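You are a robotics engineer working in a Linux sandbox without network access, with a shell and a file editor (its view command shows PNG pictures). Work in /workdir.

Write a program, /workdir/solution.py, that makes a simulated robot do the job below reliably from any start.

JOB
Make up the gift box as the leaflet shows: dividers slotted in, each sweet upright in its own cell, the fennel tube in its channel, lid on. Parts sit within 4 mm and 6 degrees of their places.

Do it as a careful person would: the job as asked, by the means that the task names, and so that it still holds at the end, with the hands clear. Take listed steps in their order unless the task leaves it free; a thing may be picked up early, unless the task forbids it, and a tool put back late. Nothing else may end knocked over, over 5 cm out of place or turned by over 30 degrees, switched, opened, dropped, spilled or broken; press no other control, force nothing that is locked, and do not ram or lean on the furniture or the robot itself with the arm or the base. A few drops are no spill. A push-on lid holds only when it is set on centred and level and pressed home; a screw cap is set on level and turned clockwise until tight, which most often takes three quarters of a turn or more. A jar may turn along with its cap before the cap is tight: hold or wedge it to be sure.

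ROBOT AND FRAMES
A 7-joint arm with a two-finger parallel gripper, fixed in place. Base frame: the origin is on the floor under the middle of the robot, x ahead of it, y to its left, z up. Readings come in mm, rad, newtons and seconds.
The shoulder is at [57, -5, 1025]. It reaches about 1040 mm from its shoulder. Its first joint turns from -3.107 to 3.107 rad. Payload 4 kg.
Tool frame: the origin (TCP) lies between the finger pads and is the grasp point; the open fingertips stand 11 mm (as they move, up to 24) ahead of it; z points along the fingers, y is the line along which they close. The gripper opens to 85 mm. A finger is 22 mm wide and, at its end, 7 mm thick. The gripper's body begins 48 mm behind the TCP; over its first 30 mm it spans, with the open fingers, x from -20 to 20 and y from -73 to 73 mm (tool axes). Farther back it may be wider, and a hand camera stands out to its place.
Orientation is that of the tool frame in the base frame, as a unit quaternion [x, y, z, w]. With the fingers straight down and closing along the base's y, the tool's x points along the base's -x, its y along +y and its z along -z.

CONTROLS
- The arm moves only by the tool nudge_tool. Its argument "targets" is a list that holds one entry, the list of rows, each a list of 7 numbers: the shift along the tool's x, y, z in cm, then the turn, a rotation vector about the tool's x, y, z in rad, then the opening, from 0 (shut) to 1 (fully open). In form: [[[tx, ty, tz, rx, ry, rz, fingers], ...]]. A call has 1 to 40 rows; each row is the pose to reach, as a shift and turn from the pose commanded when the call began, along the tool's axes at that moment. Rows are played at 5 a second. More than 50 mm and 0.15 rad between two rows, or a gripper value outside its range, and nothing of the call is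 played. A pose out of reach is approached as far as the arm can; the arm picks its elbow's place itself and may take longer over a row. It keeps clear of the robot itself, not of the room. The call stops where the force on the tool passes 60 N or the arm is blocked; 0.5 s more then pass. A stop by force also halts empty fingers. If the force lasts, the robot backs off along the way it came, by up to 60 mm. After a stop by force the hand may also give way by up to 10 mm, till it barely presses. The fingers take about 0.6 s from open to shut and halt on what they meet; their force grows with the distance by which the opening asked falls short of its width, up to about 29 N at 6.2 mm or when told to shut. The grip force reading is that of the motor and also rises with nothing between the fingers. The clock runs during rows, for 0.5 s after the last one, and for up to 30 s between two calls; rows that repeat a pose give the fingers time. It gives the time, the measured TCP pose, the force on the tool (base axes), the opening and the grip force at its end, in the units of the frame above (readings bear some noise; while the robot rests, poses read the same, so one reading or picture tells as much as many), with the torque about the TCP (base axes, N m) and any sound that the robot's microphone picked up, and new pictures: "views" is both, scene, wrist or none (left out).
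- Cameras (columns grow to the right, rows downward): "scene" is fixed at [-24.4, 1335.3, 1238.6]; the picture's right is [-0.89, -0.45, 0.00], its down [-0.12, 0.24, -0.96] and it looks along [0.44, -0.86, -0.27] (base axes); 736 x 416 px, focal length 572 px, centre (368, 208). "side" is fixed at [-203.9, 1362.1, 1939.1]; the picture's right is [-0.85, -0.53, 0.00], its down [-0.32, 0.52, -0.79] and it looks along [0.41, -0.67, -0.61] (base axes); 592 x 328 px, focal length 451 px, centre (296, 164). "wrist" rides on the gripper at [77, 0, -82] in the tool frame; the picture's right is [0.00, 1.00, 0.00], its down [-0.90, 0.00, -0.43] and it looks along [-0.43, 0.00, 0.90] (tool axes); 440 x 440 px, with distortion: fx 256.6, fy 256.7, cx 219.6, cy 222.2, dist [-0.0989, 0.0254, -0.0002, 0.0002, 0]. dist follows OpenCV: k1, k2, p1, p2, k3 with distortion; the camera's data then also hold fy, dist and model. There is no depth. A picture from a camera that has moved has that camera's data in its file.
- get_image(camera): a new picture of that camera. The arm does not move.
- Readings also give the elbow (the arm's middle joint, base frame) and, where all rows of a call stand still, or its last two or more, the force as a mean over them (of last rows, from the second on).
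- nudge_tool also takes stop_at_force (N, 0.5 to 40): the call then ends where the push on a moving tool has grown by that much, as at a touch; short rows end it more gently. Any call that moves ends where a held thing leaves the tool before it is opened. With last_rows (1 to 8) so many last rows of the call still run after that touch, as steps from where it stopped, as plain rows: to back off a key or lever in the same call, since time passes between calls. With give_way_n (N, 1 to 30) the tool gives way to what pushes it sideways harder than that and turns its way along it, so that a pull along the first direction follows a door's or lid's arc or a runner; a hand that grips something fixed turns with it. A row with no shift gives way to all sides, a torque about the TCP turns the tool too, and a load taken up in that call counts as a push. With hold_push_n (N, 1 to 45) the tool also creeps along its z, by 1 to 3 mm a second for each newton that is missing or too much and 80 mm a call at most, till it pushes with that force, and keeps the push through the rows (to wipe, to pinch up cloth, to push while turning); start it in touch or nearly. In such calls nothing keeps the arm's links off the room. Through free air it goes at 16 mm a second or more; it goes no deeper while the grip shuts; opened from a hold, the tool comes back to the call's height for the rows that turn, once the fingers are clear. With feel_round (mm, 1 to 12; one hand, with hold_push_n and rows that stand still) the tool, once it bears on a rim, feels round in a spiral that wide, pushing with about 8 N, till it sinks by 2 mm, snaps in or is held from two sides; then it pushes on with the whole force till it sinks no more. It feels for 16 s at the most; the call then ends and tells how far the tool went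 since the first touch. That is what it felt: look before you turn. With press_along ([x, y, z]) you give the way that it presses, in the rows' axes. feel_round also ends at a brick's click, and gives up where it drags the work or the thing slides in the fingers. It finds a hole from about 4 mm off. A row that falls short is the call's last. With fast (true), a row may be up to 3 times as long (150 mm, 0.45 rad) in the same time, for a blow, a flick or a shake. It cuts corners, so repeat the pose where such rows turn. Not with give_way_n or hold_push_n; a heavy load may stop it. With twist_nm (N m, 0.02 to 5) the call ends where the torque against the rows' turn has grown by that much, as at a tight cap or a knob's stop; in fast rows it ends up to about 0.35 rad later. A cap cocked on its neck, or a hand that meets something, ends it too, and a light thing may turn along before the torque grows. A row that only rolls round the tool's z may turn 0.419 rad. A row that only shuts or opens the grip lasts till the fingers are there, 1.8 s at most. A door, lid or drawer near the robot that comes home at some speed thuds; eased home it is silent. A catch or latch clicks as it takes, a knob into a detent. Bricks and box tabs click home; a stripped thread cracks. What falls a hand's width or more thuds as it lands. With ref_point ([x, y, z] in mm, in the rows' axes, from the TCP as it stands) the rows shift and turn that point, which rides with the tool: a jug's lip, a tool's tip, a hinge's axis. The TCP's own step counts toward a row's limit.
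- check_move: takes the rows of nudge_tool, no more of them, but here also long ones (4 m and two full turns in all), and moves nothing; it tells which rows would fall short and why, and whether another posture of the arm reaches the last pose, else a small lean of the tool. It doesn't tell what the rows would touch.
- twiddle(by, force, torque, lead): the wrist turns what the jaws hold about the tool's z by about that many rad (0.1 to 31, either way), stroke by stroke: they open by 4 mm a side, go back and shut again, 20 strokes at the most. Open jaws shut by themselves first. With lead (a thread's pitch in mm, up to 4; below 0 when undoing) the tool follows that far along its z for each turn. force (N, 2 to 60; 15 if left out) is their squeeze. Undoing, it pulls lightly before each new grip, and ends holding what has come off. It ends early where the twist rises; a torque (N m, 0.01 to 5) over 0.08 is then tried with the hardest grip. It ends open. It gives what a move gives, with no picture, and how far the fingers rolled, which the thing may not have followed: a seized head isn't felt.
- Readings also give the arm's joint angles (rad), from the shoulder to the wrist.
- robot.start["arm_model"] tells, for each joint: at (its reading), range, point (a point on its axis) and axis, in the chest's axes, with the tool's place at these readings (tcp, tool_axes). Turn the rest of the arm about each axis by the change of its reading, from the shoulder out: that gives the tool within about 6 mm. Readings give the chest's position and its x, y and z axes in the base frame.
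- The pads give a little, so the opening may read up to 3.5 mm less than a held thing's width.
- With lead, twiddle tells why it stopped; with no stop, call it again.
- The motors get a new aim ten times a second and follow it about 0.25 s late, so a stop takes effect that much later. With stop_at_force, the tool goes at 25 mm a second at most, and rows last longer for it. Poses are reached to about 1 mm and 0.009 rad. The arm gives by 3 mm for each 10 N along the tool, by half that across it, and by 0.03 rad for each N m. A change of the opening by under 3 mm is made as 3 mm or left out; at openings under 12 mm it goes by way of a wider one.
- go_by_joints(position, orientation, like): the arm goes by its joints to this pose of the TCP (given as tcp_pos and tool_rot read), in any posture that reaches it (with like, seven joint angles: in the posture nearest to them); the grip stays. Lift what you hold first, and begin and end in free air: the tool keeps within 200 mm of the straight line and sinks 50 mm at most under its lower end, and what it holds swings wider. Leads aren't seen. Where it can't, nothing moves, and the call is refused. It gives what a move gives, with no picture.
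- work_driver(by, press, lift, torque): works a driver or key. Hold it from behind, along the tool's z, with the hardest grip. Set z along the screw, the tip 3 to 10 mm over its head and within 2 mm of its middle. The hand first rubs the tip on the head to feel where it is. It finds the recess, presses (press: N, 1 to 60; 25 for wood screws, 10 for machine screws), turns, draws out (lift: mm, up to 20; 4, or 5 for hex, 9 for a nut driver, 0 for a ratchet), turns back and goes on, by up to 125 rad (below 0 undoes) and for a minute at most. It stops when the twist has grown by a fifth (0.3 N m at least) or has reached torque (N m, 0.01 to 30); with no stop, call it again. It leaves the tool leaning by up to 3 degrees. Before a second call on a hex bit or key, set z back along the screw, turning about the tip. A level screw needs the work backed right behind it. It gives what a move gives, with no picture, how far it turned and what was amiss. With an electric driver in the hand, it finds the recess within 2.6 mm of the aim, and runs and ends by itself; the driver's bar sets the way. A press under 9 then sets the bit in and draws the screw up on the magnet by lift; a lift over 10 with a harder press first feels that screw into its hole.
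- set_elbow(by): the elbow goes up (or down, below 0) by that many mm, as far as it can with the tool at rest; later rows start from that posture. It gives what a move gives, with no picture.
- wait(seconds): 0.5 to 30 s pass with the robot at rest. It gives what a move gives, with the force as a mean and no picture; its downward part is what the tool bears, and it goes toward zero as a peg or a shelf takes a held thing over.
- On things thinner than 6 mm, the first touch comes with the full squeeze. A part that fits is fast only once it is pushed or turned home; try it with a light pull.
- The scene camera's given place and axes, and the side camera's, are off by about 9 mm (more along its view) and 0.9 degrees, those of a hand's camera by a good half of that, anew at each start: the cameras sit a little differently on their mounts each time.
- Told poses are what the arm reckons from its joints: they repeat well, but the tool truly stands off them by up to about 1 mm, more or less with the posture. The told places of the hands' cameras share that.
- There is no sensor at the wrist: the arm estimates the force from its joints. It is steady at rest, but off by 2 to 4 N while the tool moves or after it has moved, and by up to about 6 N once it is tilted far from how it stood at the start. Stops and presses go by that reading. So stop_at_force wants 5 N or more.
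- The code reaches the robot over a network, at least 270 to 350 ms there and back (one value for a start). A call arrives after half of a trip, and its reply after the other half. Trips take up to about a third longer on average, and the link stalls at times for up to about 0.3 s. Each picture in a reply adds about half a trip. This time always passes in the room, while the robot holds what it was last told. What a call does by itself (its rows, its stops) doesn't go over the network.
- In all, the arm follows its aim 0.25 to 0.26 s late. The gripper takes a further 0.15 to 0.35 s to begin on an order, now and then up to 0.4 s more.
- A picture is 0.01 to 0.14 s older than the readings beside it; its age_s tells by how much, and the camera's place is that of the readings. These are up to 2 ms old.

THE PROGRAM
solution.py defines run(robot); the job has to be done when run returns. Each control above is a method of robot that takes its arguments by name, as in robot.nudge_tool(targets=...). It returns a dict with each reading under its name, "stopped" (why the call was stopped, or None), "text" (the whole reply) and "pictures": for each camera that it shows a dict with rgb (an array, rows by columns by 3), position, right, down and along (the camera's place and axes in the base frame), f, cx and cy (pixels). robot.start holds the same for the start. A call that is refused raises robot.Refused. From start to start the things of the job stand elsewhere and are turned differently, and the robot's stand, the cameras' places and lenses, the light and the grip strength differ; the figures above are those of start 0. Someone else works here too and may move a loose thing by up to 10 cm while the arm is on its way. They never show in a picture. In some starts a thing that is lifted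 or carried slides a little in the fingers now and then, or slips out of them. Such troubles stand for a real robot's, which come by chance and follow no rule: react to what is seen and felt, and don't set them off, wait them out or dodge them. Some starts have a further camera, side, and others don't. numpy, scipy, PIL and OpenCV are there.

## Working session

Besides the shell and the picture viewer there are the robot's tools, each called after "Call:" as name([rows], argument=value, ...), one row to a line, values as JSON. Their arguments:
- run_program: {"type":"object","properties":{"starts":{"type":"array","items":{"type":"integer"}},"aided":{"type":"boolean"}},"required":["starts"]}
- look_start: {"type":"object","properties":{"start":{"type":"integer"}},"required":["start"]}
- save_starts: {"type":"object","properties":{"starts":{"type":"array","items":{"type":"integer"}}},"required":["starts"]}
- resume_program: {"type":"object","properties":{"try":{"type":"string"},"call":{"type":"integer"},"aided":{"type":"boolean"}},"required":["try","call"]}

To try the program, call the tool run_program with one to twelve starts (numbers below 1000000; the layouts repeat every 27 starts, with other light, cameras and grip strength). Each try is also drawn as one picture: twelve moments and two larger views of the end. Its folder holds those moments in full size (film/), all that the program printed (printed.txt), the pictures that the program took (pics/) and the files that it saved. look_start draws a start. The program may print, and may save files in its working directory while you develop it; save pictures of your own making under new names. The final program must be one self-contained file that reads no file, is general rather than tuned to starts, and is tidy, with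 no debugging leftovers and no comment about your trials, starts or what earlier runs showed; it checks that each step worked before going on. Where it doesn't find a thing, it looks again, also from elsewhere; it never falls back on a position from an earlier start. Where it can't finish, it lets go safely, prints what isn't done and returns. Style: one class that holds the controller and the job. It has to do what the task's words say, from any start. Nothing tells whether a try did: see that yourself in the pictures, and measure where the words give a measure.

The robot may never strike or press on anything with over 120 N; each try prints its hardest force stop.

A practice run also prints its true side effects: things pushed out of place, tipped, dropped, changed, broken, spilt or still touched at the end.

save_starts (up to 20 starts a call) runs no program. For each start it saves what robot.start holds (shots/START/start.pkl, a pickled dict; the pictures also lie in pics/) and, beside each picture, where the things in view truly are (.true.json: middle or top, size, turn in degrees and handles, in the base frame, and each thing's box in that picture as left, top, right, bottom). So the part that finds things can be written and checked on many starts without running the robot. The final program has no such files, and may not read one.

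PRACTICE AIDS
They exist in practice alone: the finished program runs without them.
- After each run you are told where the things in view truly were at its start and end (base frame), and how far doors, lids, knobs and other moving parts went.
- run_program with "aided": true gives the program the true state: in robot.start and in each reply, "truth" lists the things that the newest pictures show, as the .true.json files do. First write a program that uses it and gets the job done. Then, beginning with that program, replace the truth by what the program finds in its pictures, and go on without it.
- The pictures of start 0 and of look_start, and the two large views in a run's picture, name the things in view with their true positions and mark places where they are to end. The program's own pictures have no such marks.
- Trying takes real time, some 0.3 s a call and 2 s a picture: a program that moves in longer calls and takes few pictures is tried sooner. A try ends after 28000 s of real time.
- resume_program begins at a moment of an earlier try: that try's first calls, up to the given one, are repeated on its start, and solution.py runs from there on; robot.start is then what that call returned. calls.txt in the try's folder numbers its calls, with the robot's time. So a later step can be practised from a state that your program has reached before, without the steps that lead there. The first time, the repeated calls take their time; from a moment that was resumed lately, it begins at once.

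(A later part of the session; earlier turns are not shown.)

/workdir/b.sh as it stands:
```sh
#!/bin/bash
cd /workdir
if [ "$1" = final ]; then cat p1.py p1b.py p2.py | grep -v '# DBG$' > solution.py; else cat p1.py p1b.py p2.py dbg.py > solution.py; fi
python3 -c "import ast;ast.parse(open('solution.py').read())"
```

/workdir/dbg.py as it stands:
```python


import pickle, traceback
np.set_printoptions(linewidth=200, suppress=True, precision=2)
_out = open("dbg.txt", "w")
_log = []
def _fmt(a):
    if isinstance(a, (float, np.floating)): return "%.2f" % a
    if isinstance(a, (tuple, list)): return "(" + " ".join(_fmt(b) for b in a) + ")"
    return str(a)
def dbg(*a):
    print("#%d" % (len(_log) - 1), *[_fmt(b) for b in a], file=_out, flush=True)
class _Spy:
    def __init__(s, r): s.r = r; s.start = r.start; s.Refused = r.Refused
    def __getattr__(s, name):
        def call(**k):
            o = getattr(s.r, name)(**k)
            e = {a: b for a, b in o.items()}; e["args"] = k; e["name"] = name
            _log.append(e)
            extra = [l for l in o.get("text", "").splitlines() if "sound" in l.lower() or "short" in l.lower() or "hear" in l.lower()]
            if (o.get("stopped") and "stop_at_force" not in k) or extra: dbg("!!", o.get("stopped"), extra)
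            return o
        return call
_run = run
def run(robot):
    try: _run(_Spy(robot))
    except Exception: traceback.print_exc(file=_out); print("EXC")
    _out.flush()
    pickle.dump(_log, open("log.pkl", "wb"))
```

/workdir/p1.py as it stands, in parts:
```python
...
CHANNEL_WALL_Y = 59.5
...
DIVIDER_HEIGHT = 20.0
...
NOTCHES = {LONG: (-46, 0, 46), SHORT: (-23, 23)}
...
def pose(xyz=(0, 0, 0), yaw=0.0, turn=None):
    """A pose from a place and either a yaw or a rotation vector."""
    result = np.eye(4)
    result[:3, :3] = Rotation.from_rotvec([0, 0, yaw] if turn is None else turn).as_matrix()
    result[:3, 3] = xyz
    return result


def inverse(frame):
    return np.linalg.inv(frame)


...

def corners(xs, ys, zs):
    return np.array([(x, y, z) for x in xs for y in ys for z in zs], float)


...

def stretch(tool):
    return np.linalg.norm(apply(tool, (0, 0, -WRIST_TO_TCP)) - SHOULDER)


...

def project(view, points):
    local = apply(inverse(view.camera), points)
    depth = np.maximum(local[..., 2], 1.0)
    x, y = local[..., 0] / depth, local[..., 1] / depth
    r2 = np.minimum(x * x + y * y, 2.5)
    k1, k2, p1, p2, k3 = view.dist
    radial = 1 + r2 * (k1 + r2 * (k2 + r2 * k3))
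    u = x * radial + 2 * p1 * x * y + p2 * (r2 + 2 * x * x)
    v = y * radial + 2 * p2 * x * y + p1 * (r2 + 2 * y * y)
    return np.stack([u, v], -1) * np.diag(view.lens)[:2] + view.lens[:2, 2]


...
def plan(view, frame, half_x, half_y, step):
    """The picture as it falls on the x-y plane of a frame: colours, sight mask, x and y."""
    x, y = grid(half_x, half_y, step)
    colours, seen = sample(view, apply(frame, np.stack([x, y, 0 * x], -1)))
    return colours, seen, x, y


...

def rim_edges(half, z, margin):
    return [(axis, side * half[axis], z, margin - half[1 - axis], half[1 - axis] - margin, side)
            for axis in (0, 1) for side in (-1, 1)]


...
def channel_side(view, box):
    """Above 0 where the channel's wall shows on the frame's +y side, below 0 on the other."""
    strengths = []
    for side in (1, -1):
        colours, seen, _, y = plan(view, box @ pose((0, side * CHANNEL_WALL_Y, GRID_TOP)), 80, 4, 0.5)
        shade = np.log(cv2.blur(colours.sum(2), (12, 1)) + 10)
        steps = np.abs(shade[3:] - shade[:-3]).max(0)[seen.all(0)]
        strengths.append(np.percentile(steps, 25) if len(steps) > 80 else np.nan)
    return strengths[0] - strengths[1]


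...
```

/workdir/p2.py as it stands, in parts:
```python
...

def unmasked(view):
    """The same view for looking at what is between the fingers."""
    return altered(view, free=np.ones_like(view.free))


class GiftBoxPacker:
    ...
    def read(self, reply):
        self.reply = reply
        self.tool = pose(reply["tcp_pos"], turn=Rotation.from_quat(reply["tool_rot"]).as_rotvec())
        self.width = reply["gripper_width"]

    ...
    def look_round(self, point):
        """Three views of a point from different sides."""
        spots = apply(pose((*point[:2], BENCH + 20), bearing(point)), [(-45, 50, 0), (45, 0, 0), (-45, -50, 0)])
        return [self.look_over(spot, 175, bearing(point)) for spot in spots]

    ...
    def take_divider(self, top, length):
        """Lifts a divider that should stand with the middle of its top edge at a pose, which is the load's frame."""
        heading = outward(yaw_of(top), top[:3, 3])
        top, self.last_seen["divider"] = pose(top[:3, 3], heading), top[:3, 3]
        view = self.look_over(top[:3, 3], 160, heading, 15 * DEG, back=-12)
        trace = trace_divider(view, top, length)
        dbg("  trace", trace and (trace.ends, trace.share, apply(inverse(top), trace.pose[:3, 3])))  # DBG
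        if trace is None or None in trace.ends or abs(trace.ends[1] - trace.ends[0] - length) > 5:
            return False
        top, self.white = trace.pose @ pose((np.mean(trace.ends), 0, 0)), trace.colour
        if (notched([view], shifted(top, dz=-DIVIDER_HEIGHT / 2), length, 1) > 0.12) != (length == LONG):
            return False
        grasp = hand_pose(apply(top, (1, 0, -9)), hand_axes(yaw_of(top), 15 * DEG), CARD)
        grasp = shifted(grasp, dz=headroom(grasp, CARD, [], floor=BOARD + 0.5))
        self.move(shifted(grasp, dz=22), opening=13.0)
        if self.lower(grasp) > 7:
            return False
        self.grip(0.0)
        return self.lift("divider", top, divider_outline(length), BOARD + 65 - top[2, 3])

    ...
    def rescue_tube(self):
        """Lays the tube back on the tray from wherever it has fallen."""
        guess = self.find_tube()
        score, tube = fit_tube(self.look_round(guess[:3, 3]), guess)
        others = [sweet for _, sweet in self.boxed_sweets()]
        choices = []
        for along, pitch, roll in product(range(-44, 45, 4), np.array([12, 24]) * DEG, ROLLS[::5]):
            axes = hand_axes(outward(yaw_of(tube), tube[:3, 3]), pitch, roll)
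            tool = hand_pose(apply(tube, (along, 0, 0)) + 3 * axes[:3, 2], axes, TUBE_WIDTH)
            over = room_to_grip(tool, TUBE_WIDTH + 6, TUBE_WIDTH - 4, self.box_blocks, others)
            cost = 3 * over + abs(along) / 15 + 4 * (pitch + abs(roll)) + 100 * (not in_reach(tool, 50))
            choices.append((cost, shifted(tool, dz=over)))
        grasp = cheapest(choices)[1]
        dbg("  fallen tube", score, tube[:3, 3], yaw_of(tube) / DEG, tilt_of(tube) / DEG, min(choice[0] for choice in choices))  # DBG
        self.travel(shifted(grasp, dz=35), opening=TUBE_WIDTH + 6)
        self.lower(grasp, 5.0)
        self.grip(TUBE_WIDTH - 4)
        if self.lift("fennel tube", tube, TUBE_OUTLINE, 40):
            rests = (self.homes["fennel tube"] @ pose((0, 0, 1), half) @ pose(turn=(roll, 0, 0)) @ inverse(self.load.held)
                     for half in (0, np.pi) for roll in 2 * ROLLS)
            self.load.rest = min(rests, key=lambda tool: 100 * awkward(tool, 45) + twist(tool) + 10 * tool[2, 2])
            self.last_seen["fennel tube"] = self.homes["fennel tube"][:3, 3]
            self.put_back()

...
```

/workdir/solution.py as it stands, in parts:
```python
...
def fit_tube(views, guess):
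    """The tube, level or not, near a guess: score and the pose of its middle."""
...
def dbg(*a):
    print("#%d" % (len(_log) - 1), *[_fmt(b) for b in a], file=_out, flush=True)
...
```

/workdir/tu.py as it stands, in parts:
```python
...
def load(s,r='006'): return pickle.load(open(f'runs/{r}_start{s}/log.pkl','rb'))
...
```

```bash
cd /workdir && sed -n '/^def search_rack/,/^def refine_tube/p' p1.py; sed -n '/^def search_lid/,$p' p1.py; cat p1b.py
```

```text
def search_rack(view, centre, radius):
    """The rack by the top edges of its dividers: score and pose, on the board, with y toward the long ones."""
    step, reach = 2.0, 124
    colours, seen, x, y = plan(view, pose((*centre[:2], BOARD + DIVIDER_HEIGHT)), radius + reach, radius + reach, step)
    blue = np.log(colours[..., 2] + 12)
    lines = ramp(blue - cv2.morphologyEx(blue, cv2.MORPH_OPEN, np.ones((7, 7))), 0.1, 0.5)
    lines = cv2.dilate(lines * likeness(colours, "white"), np.ones((2, 2))) * seen

    def template(u, v):
        off = np.min([np.where(np.abs(u) < length / 2, np.abs(v - row), 99)
                      for row, (length, *_) in zip(RACK_ROWS, DIVIDERS)], 0)
        on_board = (np.abs(u) < BOARD_SIDE) & (np.abs(v) < -BOARD_END)
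        return [mean_over(off < 1.5) - mean_over(on_board & (off > 8))]

    score, yaws = sweep([lines], template, reach, step, np.arange(0, 360, 2) * DEG)
    return peak(np.where(np.hypot(x, y) <= radius, score, -1), yaws, x, y, centre, BOARD)


def refine_rack(view, rack):
    """The rack's pose from the edges of its board, or None."""
    eye = apply(inverse(rack), view.camera[:3, 3])
    edges = [(0, side * BOARD_SIDE, BOARD_END + 3, 10, side) for side in (-1, 1)] + [(1, BOARD_END, -95, 95, -1)]
    edges = [(axis, place, (BENCH - BOARD) * (side * (eye[axis] - place) > 0), start, end, side)
             for axis, place, start, end, side in edges]
    for reach, material in ((12.0, "card"), (4.0, "card"), (1.5, None)):
        hits = find_edges(view, rack, edges, reach, material, chunk=6.0)
        if min(np.sum(hits[:, 3] == 0), np.sum(hits[:, 3] == 1)) < 6:
            return None
        rack = fit_edges(view, rack, hits, reach / 4, (5, 5, 0, 0, 0, 0.05))
    return rack


def half_crossing(values, places, start, way, level):
    """Where the values first fall below level, going from start in the given way."""
    i = start
    while 0 <= i + way < len(values) and values[i + way] >= level:
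        i += way
    if not 0 <= i + way < len(values):
        return None
    return places[i] + (places[i + way] - places[i]) * (values[i] - level) / max(values[i] - values[i + way], 1e-6)


def shows_divider(view, top, length):
    """Whether a thin white edge runs along the frame's x axis."""
    colours, _, _, y = plan(view, top, length / 2 - 6, 14, 0.5)
    blue, across = colours[..., 2] + 5, np.abs(y[:, 0])
    on = (blue * likeness(colours, "white", 1.5))[across <= 1.5].max(0)
    return np.percentile(on, 20) > 1.3 * np.median(blue[across >= 9])


def trace_divider(view, frame, length, span=8.0, start=None):
    """Follows a divider's white top edge, which should run along the frame's x axis.

    Gives the frame moved onto it, its two ends along x (None where hidden) and the share of
    its length that showed; or None if it isn't there.
    """
    start = -length / 2 if start is None else start
    step = 0.25
    for reach in (span, 2.5):
        colours, seen, x, y = plan(view, frame, length / 2 + 16, reach + 5, step)
        blue = cv2.blur(colours[..., 2], (17, 1))
        band = cv2.blur(blue, (1, 9))
        ridge = band - np.maximum(np.roll(band, 13, 0), np.roll(band, -13, 0))
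        ridge[np.abs(y) > reach] = 0
        found, tried = [], 0
        for column in np.flatnonzero((x[0] > start + 4) & (x[0] < length / 2 - 4))[::12]:
            row = np.argmax(ridge[:, column])
            if not seen[max(row - 14, 0):row + 15, column].all():
                continue
            tried += 1
            profile = blue[:, column]
            if ridge[row, column] < max(8, 0.1 * profile[row]):
                continue
            sides = [half_crossing(profile, y[:, 0], row, way, (profile[row] + profile[row + 14 * way]) / 2)
                     for way in (-1, 1)]
            if None not in sides and 1.8 < sides[1] - sides[0] < 6:
                found.append((x[0, column], np.mean(sides)))
        if len(found) < 5:
            return None
        along, across = np.array(found).T
        first, second = np.triu_indices(len(along), 2)
        slope = np.median((across[second] - across[first]) / (along[second] - along[first]))
        line = least_squares(lambda c: c[0] + c[1] * along - across, [np.median(across - slope * along), slope],
                             loss="cauchy", f_scale=0.25)
        frame = frame @ pose((0, line.x[0], 0), np.arctan(line.x[1]))
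    share = np.sum(np.abs(line.fun) < 0.7) / tried
    colours, seen, x, _ = plan(view, frame, length / 2 + 16, 0.8, step)
    blue, seen, x = colours[..., 2].mean(0), seen.all(0), x[0]
    white = likeness(colours, "white").mean(0)
    ends = []
    for way in (-1, 1):
        zone = np.abs(x - way * length / 2) < 13
        drop = -way * gaussian_filter1d(blue, 2.5, order=1) * np.roll(gaussian_filter1d(white, 3), way * 9)
        at = np.argmax(np.where(zone, drop, 0))
        good = drop[at] > 1.0 and seen[at - 8:at + 9].all() and way * length / 2 >= start
        ends.append(half_crossing(blue, x, at - way * 7, way, (blue[at - 7] + blue[at + 7]) / 2) if good else None)
    return SimpleNamespace(pose=frame, ends=ends, share=share, colour=np.median(colours[2:-2, seen], axis=(0, 1)))


# ---------------------------------------------------------------- the sweets and the tube

def search_sweets(view, kind, centre, radius):
    """The upright sweets of one kind round a point, as (score, pose of the underside), the best first."""
    step, half = 1.5, radius + 30
    colours, seen, x, y = plan(view, pose((*centre[:2], TRAY + SWEET_SEEN_AT[kind])), half, half, step)
    like, sprinkled = likeness(colours, kind), 1.0
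    if kind == "peda":
        top = plan(view, pose((*centre[:2], TRAY + SWEET_HEIGHT)), half, half, step)[0]
        sprinkled = ramp(cv2.blur(likeness(top, "sprinkle"), (9, 9)), 0.02, 0.1)
        sprinkles = cv2.dilate(likeness(colours, "sprinkle"), np.ones((3, 3)))
        like = np.maximum(like, sprinkles * (cv2.blur(like, (17, 17)) > 0.3))

    def template(u, v):
        r = np.hypot(u, v)
        return [mean_over(r < 13) - (2.2 if kind == "barfi" else 1.2) * mean_over((r > 19) & (r < 25))]

    score = sweep([like * seen], template, 26, step, [0.0])[0] * sprinkled
    score[np.hypot(x, y) > radius] = -1
    found = []
    while score.max() > 0.35 and len(found) < 12:
        at = np.unravel_index(np.argmax(score), score.shape)
        found.append((float(score[at]), pose((centre[0] + x[at], centre[1] + y[at], TRAY))))
        score[np.hypot(x - x[at], y - y[at]) < 28] = -1
    return found


def refine_sweet(view, kind, place, shaded=False):
    """A sweet's pose from the outline of its colour; the yaw is that of a barfi's sides. None if it isn't there."""
    step = 0.4
    top_only = kind == "barfi" and not shaded
    colours, seen, x, y = plan(view, pose(place + [0, 0, SWEET_SEEN_AT[kind] + 6 * top_only]), 30, 30, step)
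    colours = cv2.GaussianBlur(colours, (0, 0), 1.5)
    like = likeness(colours, kind, 2.5 if shaded else 1.5) * seen
    core = (like > 0.5) & (np.hypot(x, y) < 13)
    if core.sum() * step ** 2 < 100:
        return None
    if top_only:
        brightness = colours.sum(2)
        like *= ramp(brightness / np.median(brightness[core]), 0.45, 0.65)

    def template(u, v):
        r = np.hypot(u, v)
        return [(np.clip((15.8 - r) / 3, -1, 1) * (r > 10) * (r < 21)).astype(np.float32)]

    score, _ = sweep([like], template, 21, step, [0.0])
    at = np.unravel_index(np.argmax(np.where(np.hypot(x, y) < 9, score, -np.inf)), score.shape)
    offsets = (x - x[at]) + 1j * (y - y[at])
    r = np.abs(offsets)
    refine_sweet.body = like[(r > 9) & (r < 12.5)].mean() - like[(r > 19) & (r < 22)].mean()  # DBG
    if like[(r > 9) & (r < 12.5)].mean() - like[(r > 19) & (r < 22)].mean() < 0.5:
        return None
    yaw = np.angle(-np.sum((like * offsets ** 4)[r < 19])) / 4
    return pose(place + [x[at], y[at], 0], yaw)


def shows_cup(view, kind, cell):
    """Whether a broad patch of paper cup shows in a cell, as it does when the sweet isn't upright."""
    colours = plan(view, cell @ pose((0, 0, DIVIDER_HEIGHT + 2)), 18, 18, 0.5)[0]
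    white = likeness(colours, "white") * (1 - likeness(colours, kind)) * ramp(colours.min(2), 60, 100)
    broad = cv2.morphologyEx(white, cv2.MORPH_OPEN, cv2.getStructuringElement(cv2.MORPH_ELLIPSE, (11, 11)))
    return broad.sum() * 0.5 ** 2 > 60


def ground_at(view, place):
    """The height that a loose sweet stands at: that of the tray where bare steel is round it, else of the bench."""
    colours, seen, x, y = plan(view, pose(place), 28, 28, 2.0)
    saturation = 1 - colours.min(2) / (colours.max(2) + 1)
    return TRAY if np.mean(saturation[seen & (np.hypot(x, y) > 23)] < 0.22) > 0.35 else BENCH


def search_tube(view, centre, radius, z=TRAY + TUBE_WIDTH / 2):
    """The fennel tube round a point: score and the pose of its middle."""
    step, reach = 1.5, 75
    colours, seen, x, y = plan(view, pose((*centre[:2], z)), radius + reach, radius + reach, step)
    cap, fennel = likeness(colours, "cap") * seen, likeness(colours, "fennel") * seen
    inner = TUBE_LENGTH / 2 - TUBE_CAP

    def template(u, v):
        caps = (np.abs(u) > inner) & (np.abs(u) < TUBE_LENGTH / 2) & (np.abs(v) < 6)
        body = (np.abs(u) < inner) & (np.abs(v) < 6)
        beside = (np.abs(u) < TUBE_LENGTH / 2 + 8) & (np.abs(v) > 10) & (np.abs(v) < 16)
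        return ((mean_over(caps) - mean_over(body) - mean_over(beside)) / 2,
                (mean_over(body) - mean_over(beside)) / 2)

    score, yaws = sweep([cap, fennel], template, reach, step, np.arange(0, 180, 3) * DEG)
    return peak(np.where(np.hypot(x, y) <= radius, score, -1), yaws, x, y, centre, z)


def refine_tube(view, tube):
def search_lid(view, centre, radius, z=BOARD + LID_HEIGHT):
    """The lid by its crossed ribbons: score and the pose of the middle of its top."""
    step, reach = 2.5, 120
    colours, seen, x, y = plan(view, pose((*centre[:2], z)), radius + reach, radius + reach, step)

    def template(u, v):
        u, v = np.abs(u), np.abs(v)
        on_lid = (u < LID_HALF[0]) & (v < LID_HALF[1])
        arms = on_lid & (np.minimum(u, v) < RIBBON_HALF)
        flanks = on_lid & (np.minimum(u, v) > RIBBON_HALF + 3) & (np.minimum(u, v) < 25) & (np.hypot(u, v) > 25)
        past = ~on_lid & (np.minimum(u, v) < RIBBON_HALF) & (np.maximum(u, v) < 112)
        return mean_over(arms) - mean_over(flanks) - 0.2 * mean_over(past), 0.5 * mean_over(flanks)

    layers = likeness(colours, "ribbon") * seen, likeness(colours, "card") * seen - 1
    score, yaws = sweep(layers, template, reach, step, np.arange(0, 180, 3) * DEG)
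    return peak(np.where(np.hypot(x, y) <= radius, score, -1), yaws, x, y, centre, z)


def ribbon_edges():
    edges = []
    for axis in (0, 1):
        end = LID_HALF[1 - axis] - 3
        for side in (-1, 1):
            edges += [(axis, side * RIBBON_HALF, 0.0, -end, -26, side), (axis, side * RIBBON_HALF, 0.0, 26, end, side)]
    return edges


def refine_lid(view, lid, span=9.0, slack=(10, 10, 4, 0.06, 0.06, 0.1)):
    """The lid's pose, tilt included, from its ribbons and the edges of its top."""
    ends = [(axis, side * LID_HALF[axis], 0.0, -5, 5, side) for axis in (0, 1) for side in (-1, 1)]
    for reach in (span, 4.0):
        hits = np.vstack([find_edges(view, lid, ribbon_edges(), reach, "ribbon"),
                          find_edges(view, lid, ends, reach, "ribbon", chunk=2.5)])
        if len(hits) < 12:
            return None
        lid = fit_edges(view, lid, hits, reach / 4, slack)
    for reach, tolerance in ((2.5, 0.6), (1.3, 0.25)):
        hits = find_edges(view, lid, ribbon_edges() + rim_edges(LID_HALF, 0.0, 4), reach)
        if len(hits) < 20:
            return None
        lid = fit_edges(view, lid, hits, tolerance, slack)
    hits = hits[np.abs(edge_errors(view.camera, lid, hits)) < 0.7]
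    if min(np.sum(hits[:, 3] == 0), np.sum(hits[:, 3] == 1)) < 8:
        return None
    return SimpleNamespace(pose=lid, hits=hits)


# ---------------------------------------------------------------- things that have fallen

def turned_shape(profile):
    """The surface of a round thing. The profile's rows are radius, height and the material up to the next row."""
    points, areas, materials = [], [], []
    for (r0, z0, material), (r1, z1, _) in zip(profile, profile[1:]):
        rings = int(np.ceil(np.hypot(r1 - r0, z1 - z0) / 4.0)) if material else 0
        for share in (np.arange(rings) + 0.5) / rings:
            r, z = r0 + share * (r1 - r0), z0 + share * (z1 - z0)
            count = max(8, int(1.2 * r))
            for angle in (np.arange(count) + share) * 2 * np.pi / count:
                points.append(apply(pose(yaw=angle), (r, 0, z)))
                areas.append(apply(pose(yaw=angle), (z1 - z0, 0, r0 - r1)) * 2 * np.pi * r / count / rings)
                materials.append(material)
    return SimpleNamespace(points=np.array(points), areas=np.array(areas), materials=materials, weights=1.0, shade=0.0)


def sweet_shape(kind):
    """A sweet in its paper cup, about its middle."""
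    body = {"laddu": ((14.5, 0), (13, 6.3), (8.3, 11.8), (0, 14)),
            "barfi": ((13.5, 0), (13.5, 12.5), (12, 14), (0, 14)),
            "peda": ((14.8, 0), (14.5, 9.5), (10, 13.7), (6, 14)),
            "pink": ((14.8, 0), (14.5, 9.5), (10, 13.7), (0, 14))}[kind]
    cup = ((0, -14, "white"), (13.7, -14, "white"), (17.5, -0.5, None))
    return turned_shape((*cup, *((r, z, kind) for r, z in body)))


def divider_shape(length):
    """A divider about its middle, with x along it and z toward its top.

    Its steep faces may be in deep shade. A fringe of points just outside it counts the other way round.
    """
    along = np.r_[-length / 2 - 2, np.linspace(1 - length / 2, length / 2 - 1, 24), length / 2 + 2]
    faces = corners(along, (-1.5, 1.5), (-11.5, *np.linspace(-9, 9, 7), 11.5))
    edges = corners(along, (-3, -0.7, 0.7, 3), (-10, 10))
    points = np.vstack([faces, edges])
    areas = np.vstack([np.sign(faces) * [0, DIVIDER_HEIGHT / 7, 0], np.sign(edges) * [0, 0, CARD / 2]]) * length / 24
    inside = np.all(np.abs(points) <= np.array([length, CARD, DIVIDER_HEIGHT]) / 2, axis=1)
    return SimpleNamespace(points=points, areas=areas, materials=["divider"] * len(points),
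                           weights=np.where(inside, 1.0, -0.5), shade=0.75)


def strokes(length):
    """Kernels with one straight line each."""
    x, y = grid(length / 2, length / 2, 1.0)
    return [((np.abs(np.cos(a) * y - np.sin(a) * x) < 0.6) & (np.hypot(x, y) <= length / 2)).astype(np.uint8)
            for a in np.arange(0, 180, 22.5) * DEG]


def evidence(view, material, too_big):
    """Per pixel, from -1 against the material to 1 for it; 0 in patches that one of the kernels fits into."""
    colours = cv2.GaussianBlur(view.rgb, (0, 0), 1.0)
    like = likeness(colours, material, 1.5)
    layer = like * (colours.min(2) + 1 if material in ("white", "pink") else 1)
    closed = cv2.dilate(layer, np.ones((3, 3)))
    background = np.max([cv2.morphologyEx(closed, cv2.MORPH_OPEN, kernel) for kernel in too_big], 0)
    standing_out = ramp(background / (layer + 1e-3), 0.9, 0.6) * (0.7 if material == "white" else 1)
    return (like * (1 + standing_out) - 1) * view.free


def fit_shape(views, shape, too_big, places, turns, may_roll=True):
    """The pose at which a shape best explains several views, evolved from many guesses: score and pose."""
    names, material = np.unique(shape.materials, return_inverse=True)
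    maps = [np.array([evidence(view, name, too_big) for name in names]) for view in views]
    size = np.linalg.norm(shape.areas, axis=1).sum() / 4

    def scores(places, turns):
        axes = turns.as_matrix().transpose(0, 2, 1)
        points, areas = shape.points @ axes + places[:, None], shape.areas @ axes
        areas *= 1 - shape.shade * ramp(areas[..., 2:] / np.linalg.norm(shape.areas, axis=1)[:, None], 0.8, 0.1)
        total = 0.0
        for view, layers in zip(views, maps):
            toward = view.camera[:3, 3] - places
            shown = np.maximum(areas @ (toward / np.linalg.norm(toward, axis=1)[:, None])[..., None], 0)[..., 0]
            at = np.clip(np.rint(project(view, points)), 0, np.array(view.free.shape[::-1]) - 1).astype(int)
            total = total + (shown * shape.weights * layers[material, at[..., 1], at[..., 0]]).sum(1)
        return total / (size * len(views))

    random = np.random.default_rng(0)
    reach = np.sqrt(np.mean(shape.points ** 2, 0).sum() - np.mean(shape.points ** 2, 0))
    for spread in np.geomspace(4.0, 0.4, 10):
        score = np.concatenate([scores(places[i:i + 1000], turns[i:i + 1000]) for i in range(0, len(places), 1000)])
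        best = np.argsort(-score)[:int(25 * spread)]
        result = pose(places[best[0]], turn=turns[best[0]].as_rotvec())
        parents = np.resize(best, 900)
        noise = random.normal(size=(900, 6)) * spread * (np.arange(900) >= len(best))[:, None]
        places = places[parents] + noise[:, :3] * [0.7, 0.7, 1.5]
        turns = turns[parents] * Rotation.from_rotvec(noise[:, 3:] * [may_roll, 1, 1] / reach)
    return score.max(), result


def fit_sweet(views, kind, centre, radius):
    """A sweet that lies anyhow round a point: score and the pose of its middle."""
    random = np.random.default_rng(0)
    count = int(3 * radius ** 2)
    places = random.uniform((*centre[:2] - radius, BENCH + 14), (*centre[:2] + radius, BENCH + 52), (count, 3))
    return fit_shape(views, sweet_shape(kind), strokes(76), places, Rotation.random(count, random))


def fit_tube(views, guess):
    """The tube, level or not, near a guess: score and the pose of its middle."""
    radius, end, joint = TUBE_WIDTH / 2, TUBE_LENGTH / 2, TUBE_LENGTH / 2 - TUBE_CAP
    shape = turned_shape(((0, -end, "cap"), (radius, -end, "cap"), (radius, -joint, "fennel"),
                          (radius, joint, "cap"), (radius, end, "cap"), (0, end, None)))
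    random = np.random.default_rng(0)
    places = random.uniform((*guess[:2, 3] - 20, BENCH + 7), (*guess[:2, 3] + 20, BENCH + 50), (8000, 3))
    angles = random.uniform(-1, 1, (8000, 2)) * [10 * DEG, 20 * DEG] + [yaw_of(guess), np.pi / 2]
    score, tube = fit_shape(views, shape, [BROAD_PATCH], places, Rotation.from_euler("ZY", angles))
    return score, lengthwise(tube[:3, 3], tube[:3, 2])


def search_fallen_divider(view, centre, radius, length):
    """A white strip of that length round a point: score and a level pose along it."""
    step, reach, z = 2.0, 112, BENCH + 20
    layer = altered(view, rgb=evidence(view, "divider", [BROAD_PATCH]))
    white, _, x, y = plan(layer, pose((*centre[:2], z)), radius + reach, radius + reach, step)

    def template(u, v):
        u, v = np.abs(u) - length / 2, np.abs(v)
        return [mean_over((u < 0) & (v < 1.5)) + 0.4 * mean_over((u < 0) & (v < 10))
                - 0.5 * mean_over((u > 8) & (u < 20) & (v < 3)) - 0.5 * mean_over((u < 0) & (v > 22) & (v < 28))]

    score, yaws = sweep([cv2.dilate(white, np.ones((2, 2)))], template, reach, step, np.arange(0, 180, 2) * DEG)
    return peak(np.where(np.hypot(x, y) <= radius, score, -1), yaws, x, y, centre, z)


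def notched(views, divider, length, side):
    """How clearly notches show as gaps in the divider's top edge (side 1) or its bottom edge (side -1)."""
    gaps = []
    for view in views:
        facing = np.sign(apply(inverse(divider), view.camera[:3, 3])[1])
        rows = [(0, side * DIVIDER_HEIGHT / 2)] if abs(divider[2, 2]) > 0.7 else [(facing * 1.5, side * 6)]
        for notch, (y, z) in product(NOTCHES[length], rows):
            colours, seen = sample(view, apply(divider, corners(notch + np.arange(-10, 10.1, 0.5), [y], [z]))[None])
            if seen.all():
                blue = colours[0, :, 2] + 5
                gaps.append(1 - blue[10:-10].min() / min(np.median(blue[:10]), np.median(blue[-10:])))
    return np.mean(gaps) if gaps else 0.0


def fit_divider(views, guess, eye, length):
    """A divider that lies anyhow, from a guess that was seen from an eye: score and the pose of its middle."""
    random = np.random.default_rng(0)
    count = 6000
    ends = apply(guess, [(-length / 2, 0, 0), (length / 2, 0, 0)]) + random.normal(size=(count, 2, 3)) * [4, 4, 0]
    heights = random.uniform(BENCH, BENCH + 50, (count, 2, 1))
    ends = eye + (ends - eye) * (heights - eye[2]) / (guess[2, 3] - eye[2])
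    x, y, z = (ends[:, 1] - ends[:, 0]).T
    angles = np.c_[np.arctan2(y, x), -np.arctan2(z, np.hypot(x, y)), random.uniform(-0.5, 0.5, count) * np.pi]
    for lying in (True, False):
        turns = Rotation.from_euler("ZYX", angles * [1, 1, lying])
        score, divider = fit_shape(views, divider_shape(length), [BROAD_PATCH], ends.mean(1), turns, lying)
        if score > 0.33:  # only a lit face gives that much
            break
    divider = divider @ pose(turn=(np.pi * (divider[2, 2] < 0), 0, 0))
    top = notched(views, divider, length, 1)
    bottom = 0.12 if divider[2, 2] > 0.7 else notched(views, divider, length, -1)
    fit_divider.notches = (top, bottom)  # DBG
    return score, divider @ pose(turn=(np.pi * ((top > bottom) != (length == LONG)), 0, 0))
```

```bash
cd /workdir && cp p1.py p1_v3.py && python3 - <<'E'
def edit(fn,pairs):
    s=open(fn).read()
    for a,b in pairs:
        assert s.count(a)>=1,a
        s=s.replace(a,b)
    open(fn,'w').write(s)
edit('p1.py',[
('''    Gives the frame moved onto it, its two ends along x (None where hidden) and the share of
    its length that showed; or None if it isn't there.
''','''    Gives the frame moved onto it, its two ends along x (None where hidden) and its colour; or None if it isn't there.
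'''),
('        found, tried = [], 0\n','        found = []\n'),
('''            if not seen[max(row - 14, 0):row + 15, column].all():
                continue
            tried += 1
            profile = blue[:, column]
            if ridge[row, column] < max(8, 0.1 * profile[row]):
                continue
''','''            profile = blue[:, column]
            if not seen[max(row - 14, 0):row + 15, column].all() or ridge[row, column] < max(8, 0.1 * profile[row]):
                continue
'''),
('    share = np.sum(np.abs(line.fun) < 0.7) / tried\n',''),
('share=share, ',''),
('''def ribbon_edges():
''','''def ribbon_edges():
    """The sides of both ribbons, from the bow out.""" 
'''.replace('""" \n','"""\n')),
('''def rim_edges(half, z, margin):
''','''def rim_edges(half, z, margin):
    """The four sides of a level rectangle, short of its corners by a margin."""
'''),
('''def corners(xs, ys, zs):
    return np.array([(x, y, z) for x in xs for y in ys for z in zs], float)''','''def corners(xs, ys, zs):
    """All points with one of these values in each axis."""
    return np.array(list(product(xs, ys, zs)), float)'''),
('''def stretch(tool):
''','''def stretch(tool):
    """The distance from the shoulder to the wrist."""
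'''),
('''def project(view, points):
''','''def project(view, points):
    """The pixels that points fall on."""
'''),
])
edit('p1b.py',[
('''        rows = [(0, side * DIVIDER_HEIGHT / 2)] if abs(divider[2, 2]) > 0.7 else [(facing * 1.5, side * 6)]
        for notch, (y, z) in product(NOTCHES[length], rows):
''','''        y, z = (0, side * DIVIDER_HEIGHT / 2) if abs(divider[2, 2]) > 0.7 else (facing * 1.5, side * 6)
        for notch in NOTCHES[length]:
''')])
edit('p2.py',[(', trace.share',''),
('''def unmasked(view):
''','''def unmasked(view):
    """The view with nothing marked as covered, for things between the fingers."""
''')])
E
./b.sh final; python3 - <<'E'
import re,ast
s=open('/workdir/solution.py').read()
t=ast.parse(s)
names=[n.name for n in ast.walk(t) if isinstance(n,ast.FunctionDef)]+[x.id for n in t.body if isinstance(n,ast.Assign) for tg in n.targets for x in ast.walk(tg) if isinstance(x,ast.Name)]
print([n for n in names if len(re.findall(r'\b'+n+r'\b',s))<2])
print([(i+1,len(l)) for i,l in enumerate(s.splitlines()) if len(l)>120], len(s.splitlines()))
for f in ast.walk(t):
    if isinstance(f,ast.FunctionDef):
        st={n.id for n in ast.walk(f) if isinstance(n,ast.Name) and isinstance(n.ctx,ast.Store)}|{a.arg for a in f.args.args}
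        ld={n.id for n in ast.walk(f) if isinstance(n,ast.Name) and isinstance(n.ctx,ast.Load)}
        if st-ld-{'_','self'}: print(f.name,st-ld-{'_','self'})
print(re.findall(r'.*(?:dbg|DBG|trace\.share).*',s))
E
cat ev.py
```

```text
['__init__']
[(1828, 122)] 1980
channel_side {'y'}
rescue_tube {'score'}
[]
"""Compact judgement of aided runs from the truth in their logs."""
from tu import *
import sys,glob
NAME={'orange laddu':'laddu','pistachio barfi':'barfi','brown peda':'peda'}
def judge(d):
    L=pickle.load(open(d+'/log.pkl','rb')); Ts=[l['truth'] for l in L if l.get('truth')]
    if not Ts: return 'no truth'
    T=Ts[-1]; b=[t for t in T if t['name']=='open gift box'][0]; B=inverse(pose((*b['centre'][:2],760),b['yaw']*DEG)); o=[]; worst=0
    for t in T:
        p=apply(B,t['centre']); n=t['name']
        if n in NAME:
            e=min(np.hypot(p[0]-x,p[1]-y) for y,ks in ROWS for x,k in zip(CELL_X,ks) if k==NAME[n]); worst=max(worst,e)
            o.append('%.1f'%e+('(%d)'%wrap(t['yaw']-b['yaw'],90) if 'barfi' in n else '')+('T%d'%t['tilt'] if t['tilt']>2 else '')+('Z%d'%p[2] if abs(p[2]-18)>1 else ''))
        elif 'divider' in n:
            e=min(np.hypot(p[0]-x,p[1]-y) for l,x,y,_ in DIVIDERS if l==t['size'][0])
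            if e>2 or abs(p[2]-14)>1 or t['tilt']>1: o.append('DIV %.1f z%d t%d'%(e,p[2],t['tilt']))
        elif 'lid' in n: o.append('lid %.1f z%d t%d y%d'%(np.hypot(*p[:2]),p[2],t['tilt'],wrap(t['yaw']-b['yaw'],180)))
        elif 'box' not in n: o.append('%s %s'%(n,p.round(1)))
    return ' '.join(o)
if __name__=='__main__':
    for d in sorted(glob.glob('runs/%s_start*'%sys.argv[1])): print(d[14:],judge(d))
```

```bash
cd /workdir && sed -n 1828p solution.py && python3 - <<'E'
def edit(fn,pairs):
    s=open(fn).read()
    for a,b in pairs:
        assert s.count(a)==1,a
        s=s.replace(a,b)
    open(fn,'w').write(s)
edit('p1.py',[('colours, seen, _, y = plan(view, box @ pose((0, side * CHANNEL_WALL_Y','colours, seen, _, _ = plan(view, box @ pose((0, side * CHANNEL_WALL_Y')])
edit('p2.py',[('score, tube = fit_tube(self.look_round(guess[:3, 3]), guess)','tube = fit_tube(self.look_round(guess[:3, 3]), guess)[1]'),
('dbg("  fallen tube", score, ','dbg("  fallen tube", '),
('''            rests = (self.homes["fennel tube"] @ pose((0, 0, 1), half) @ pose(turn=(roll, 0, 0)) @ inverse(self.load.held)
''','''            home = self.homes["fennel tube"]
            rests = (home @ pose((0, 0, 1), half) @ pose(turn=(roll, 0, 0)) @ inverse(self.load.held)
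'''),
('self.last_seen["fennel tube"] = self.homes["fennel tube"][:3, 3]','self.last_seen["fennel tube"] = home[:3, 3]')])
E
./b.sh
```

```text
            rests = (self.homes["fennel tube"] @ pose((0, 0, 1), half) @ pose(turn=(roll, 0, 0)) @ inverse(self.load.held)
```

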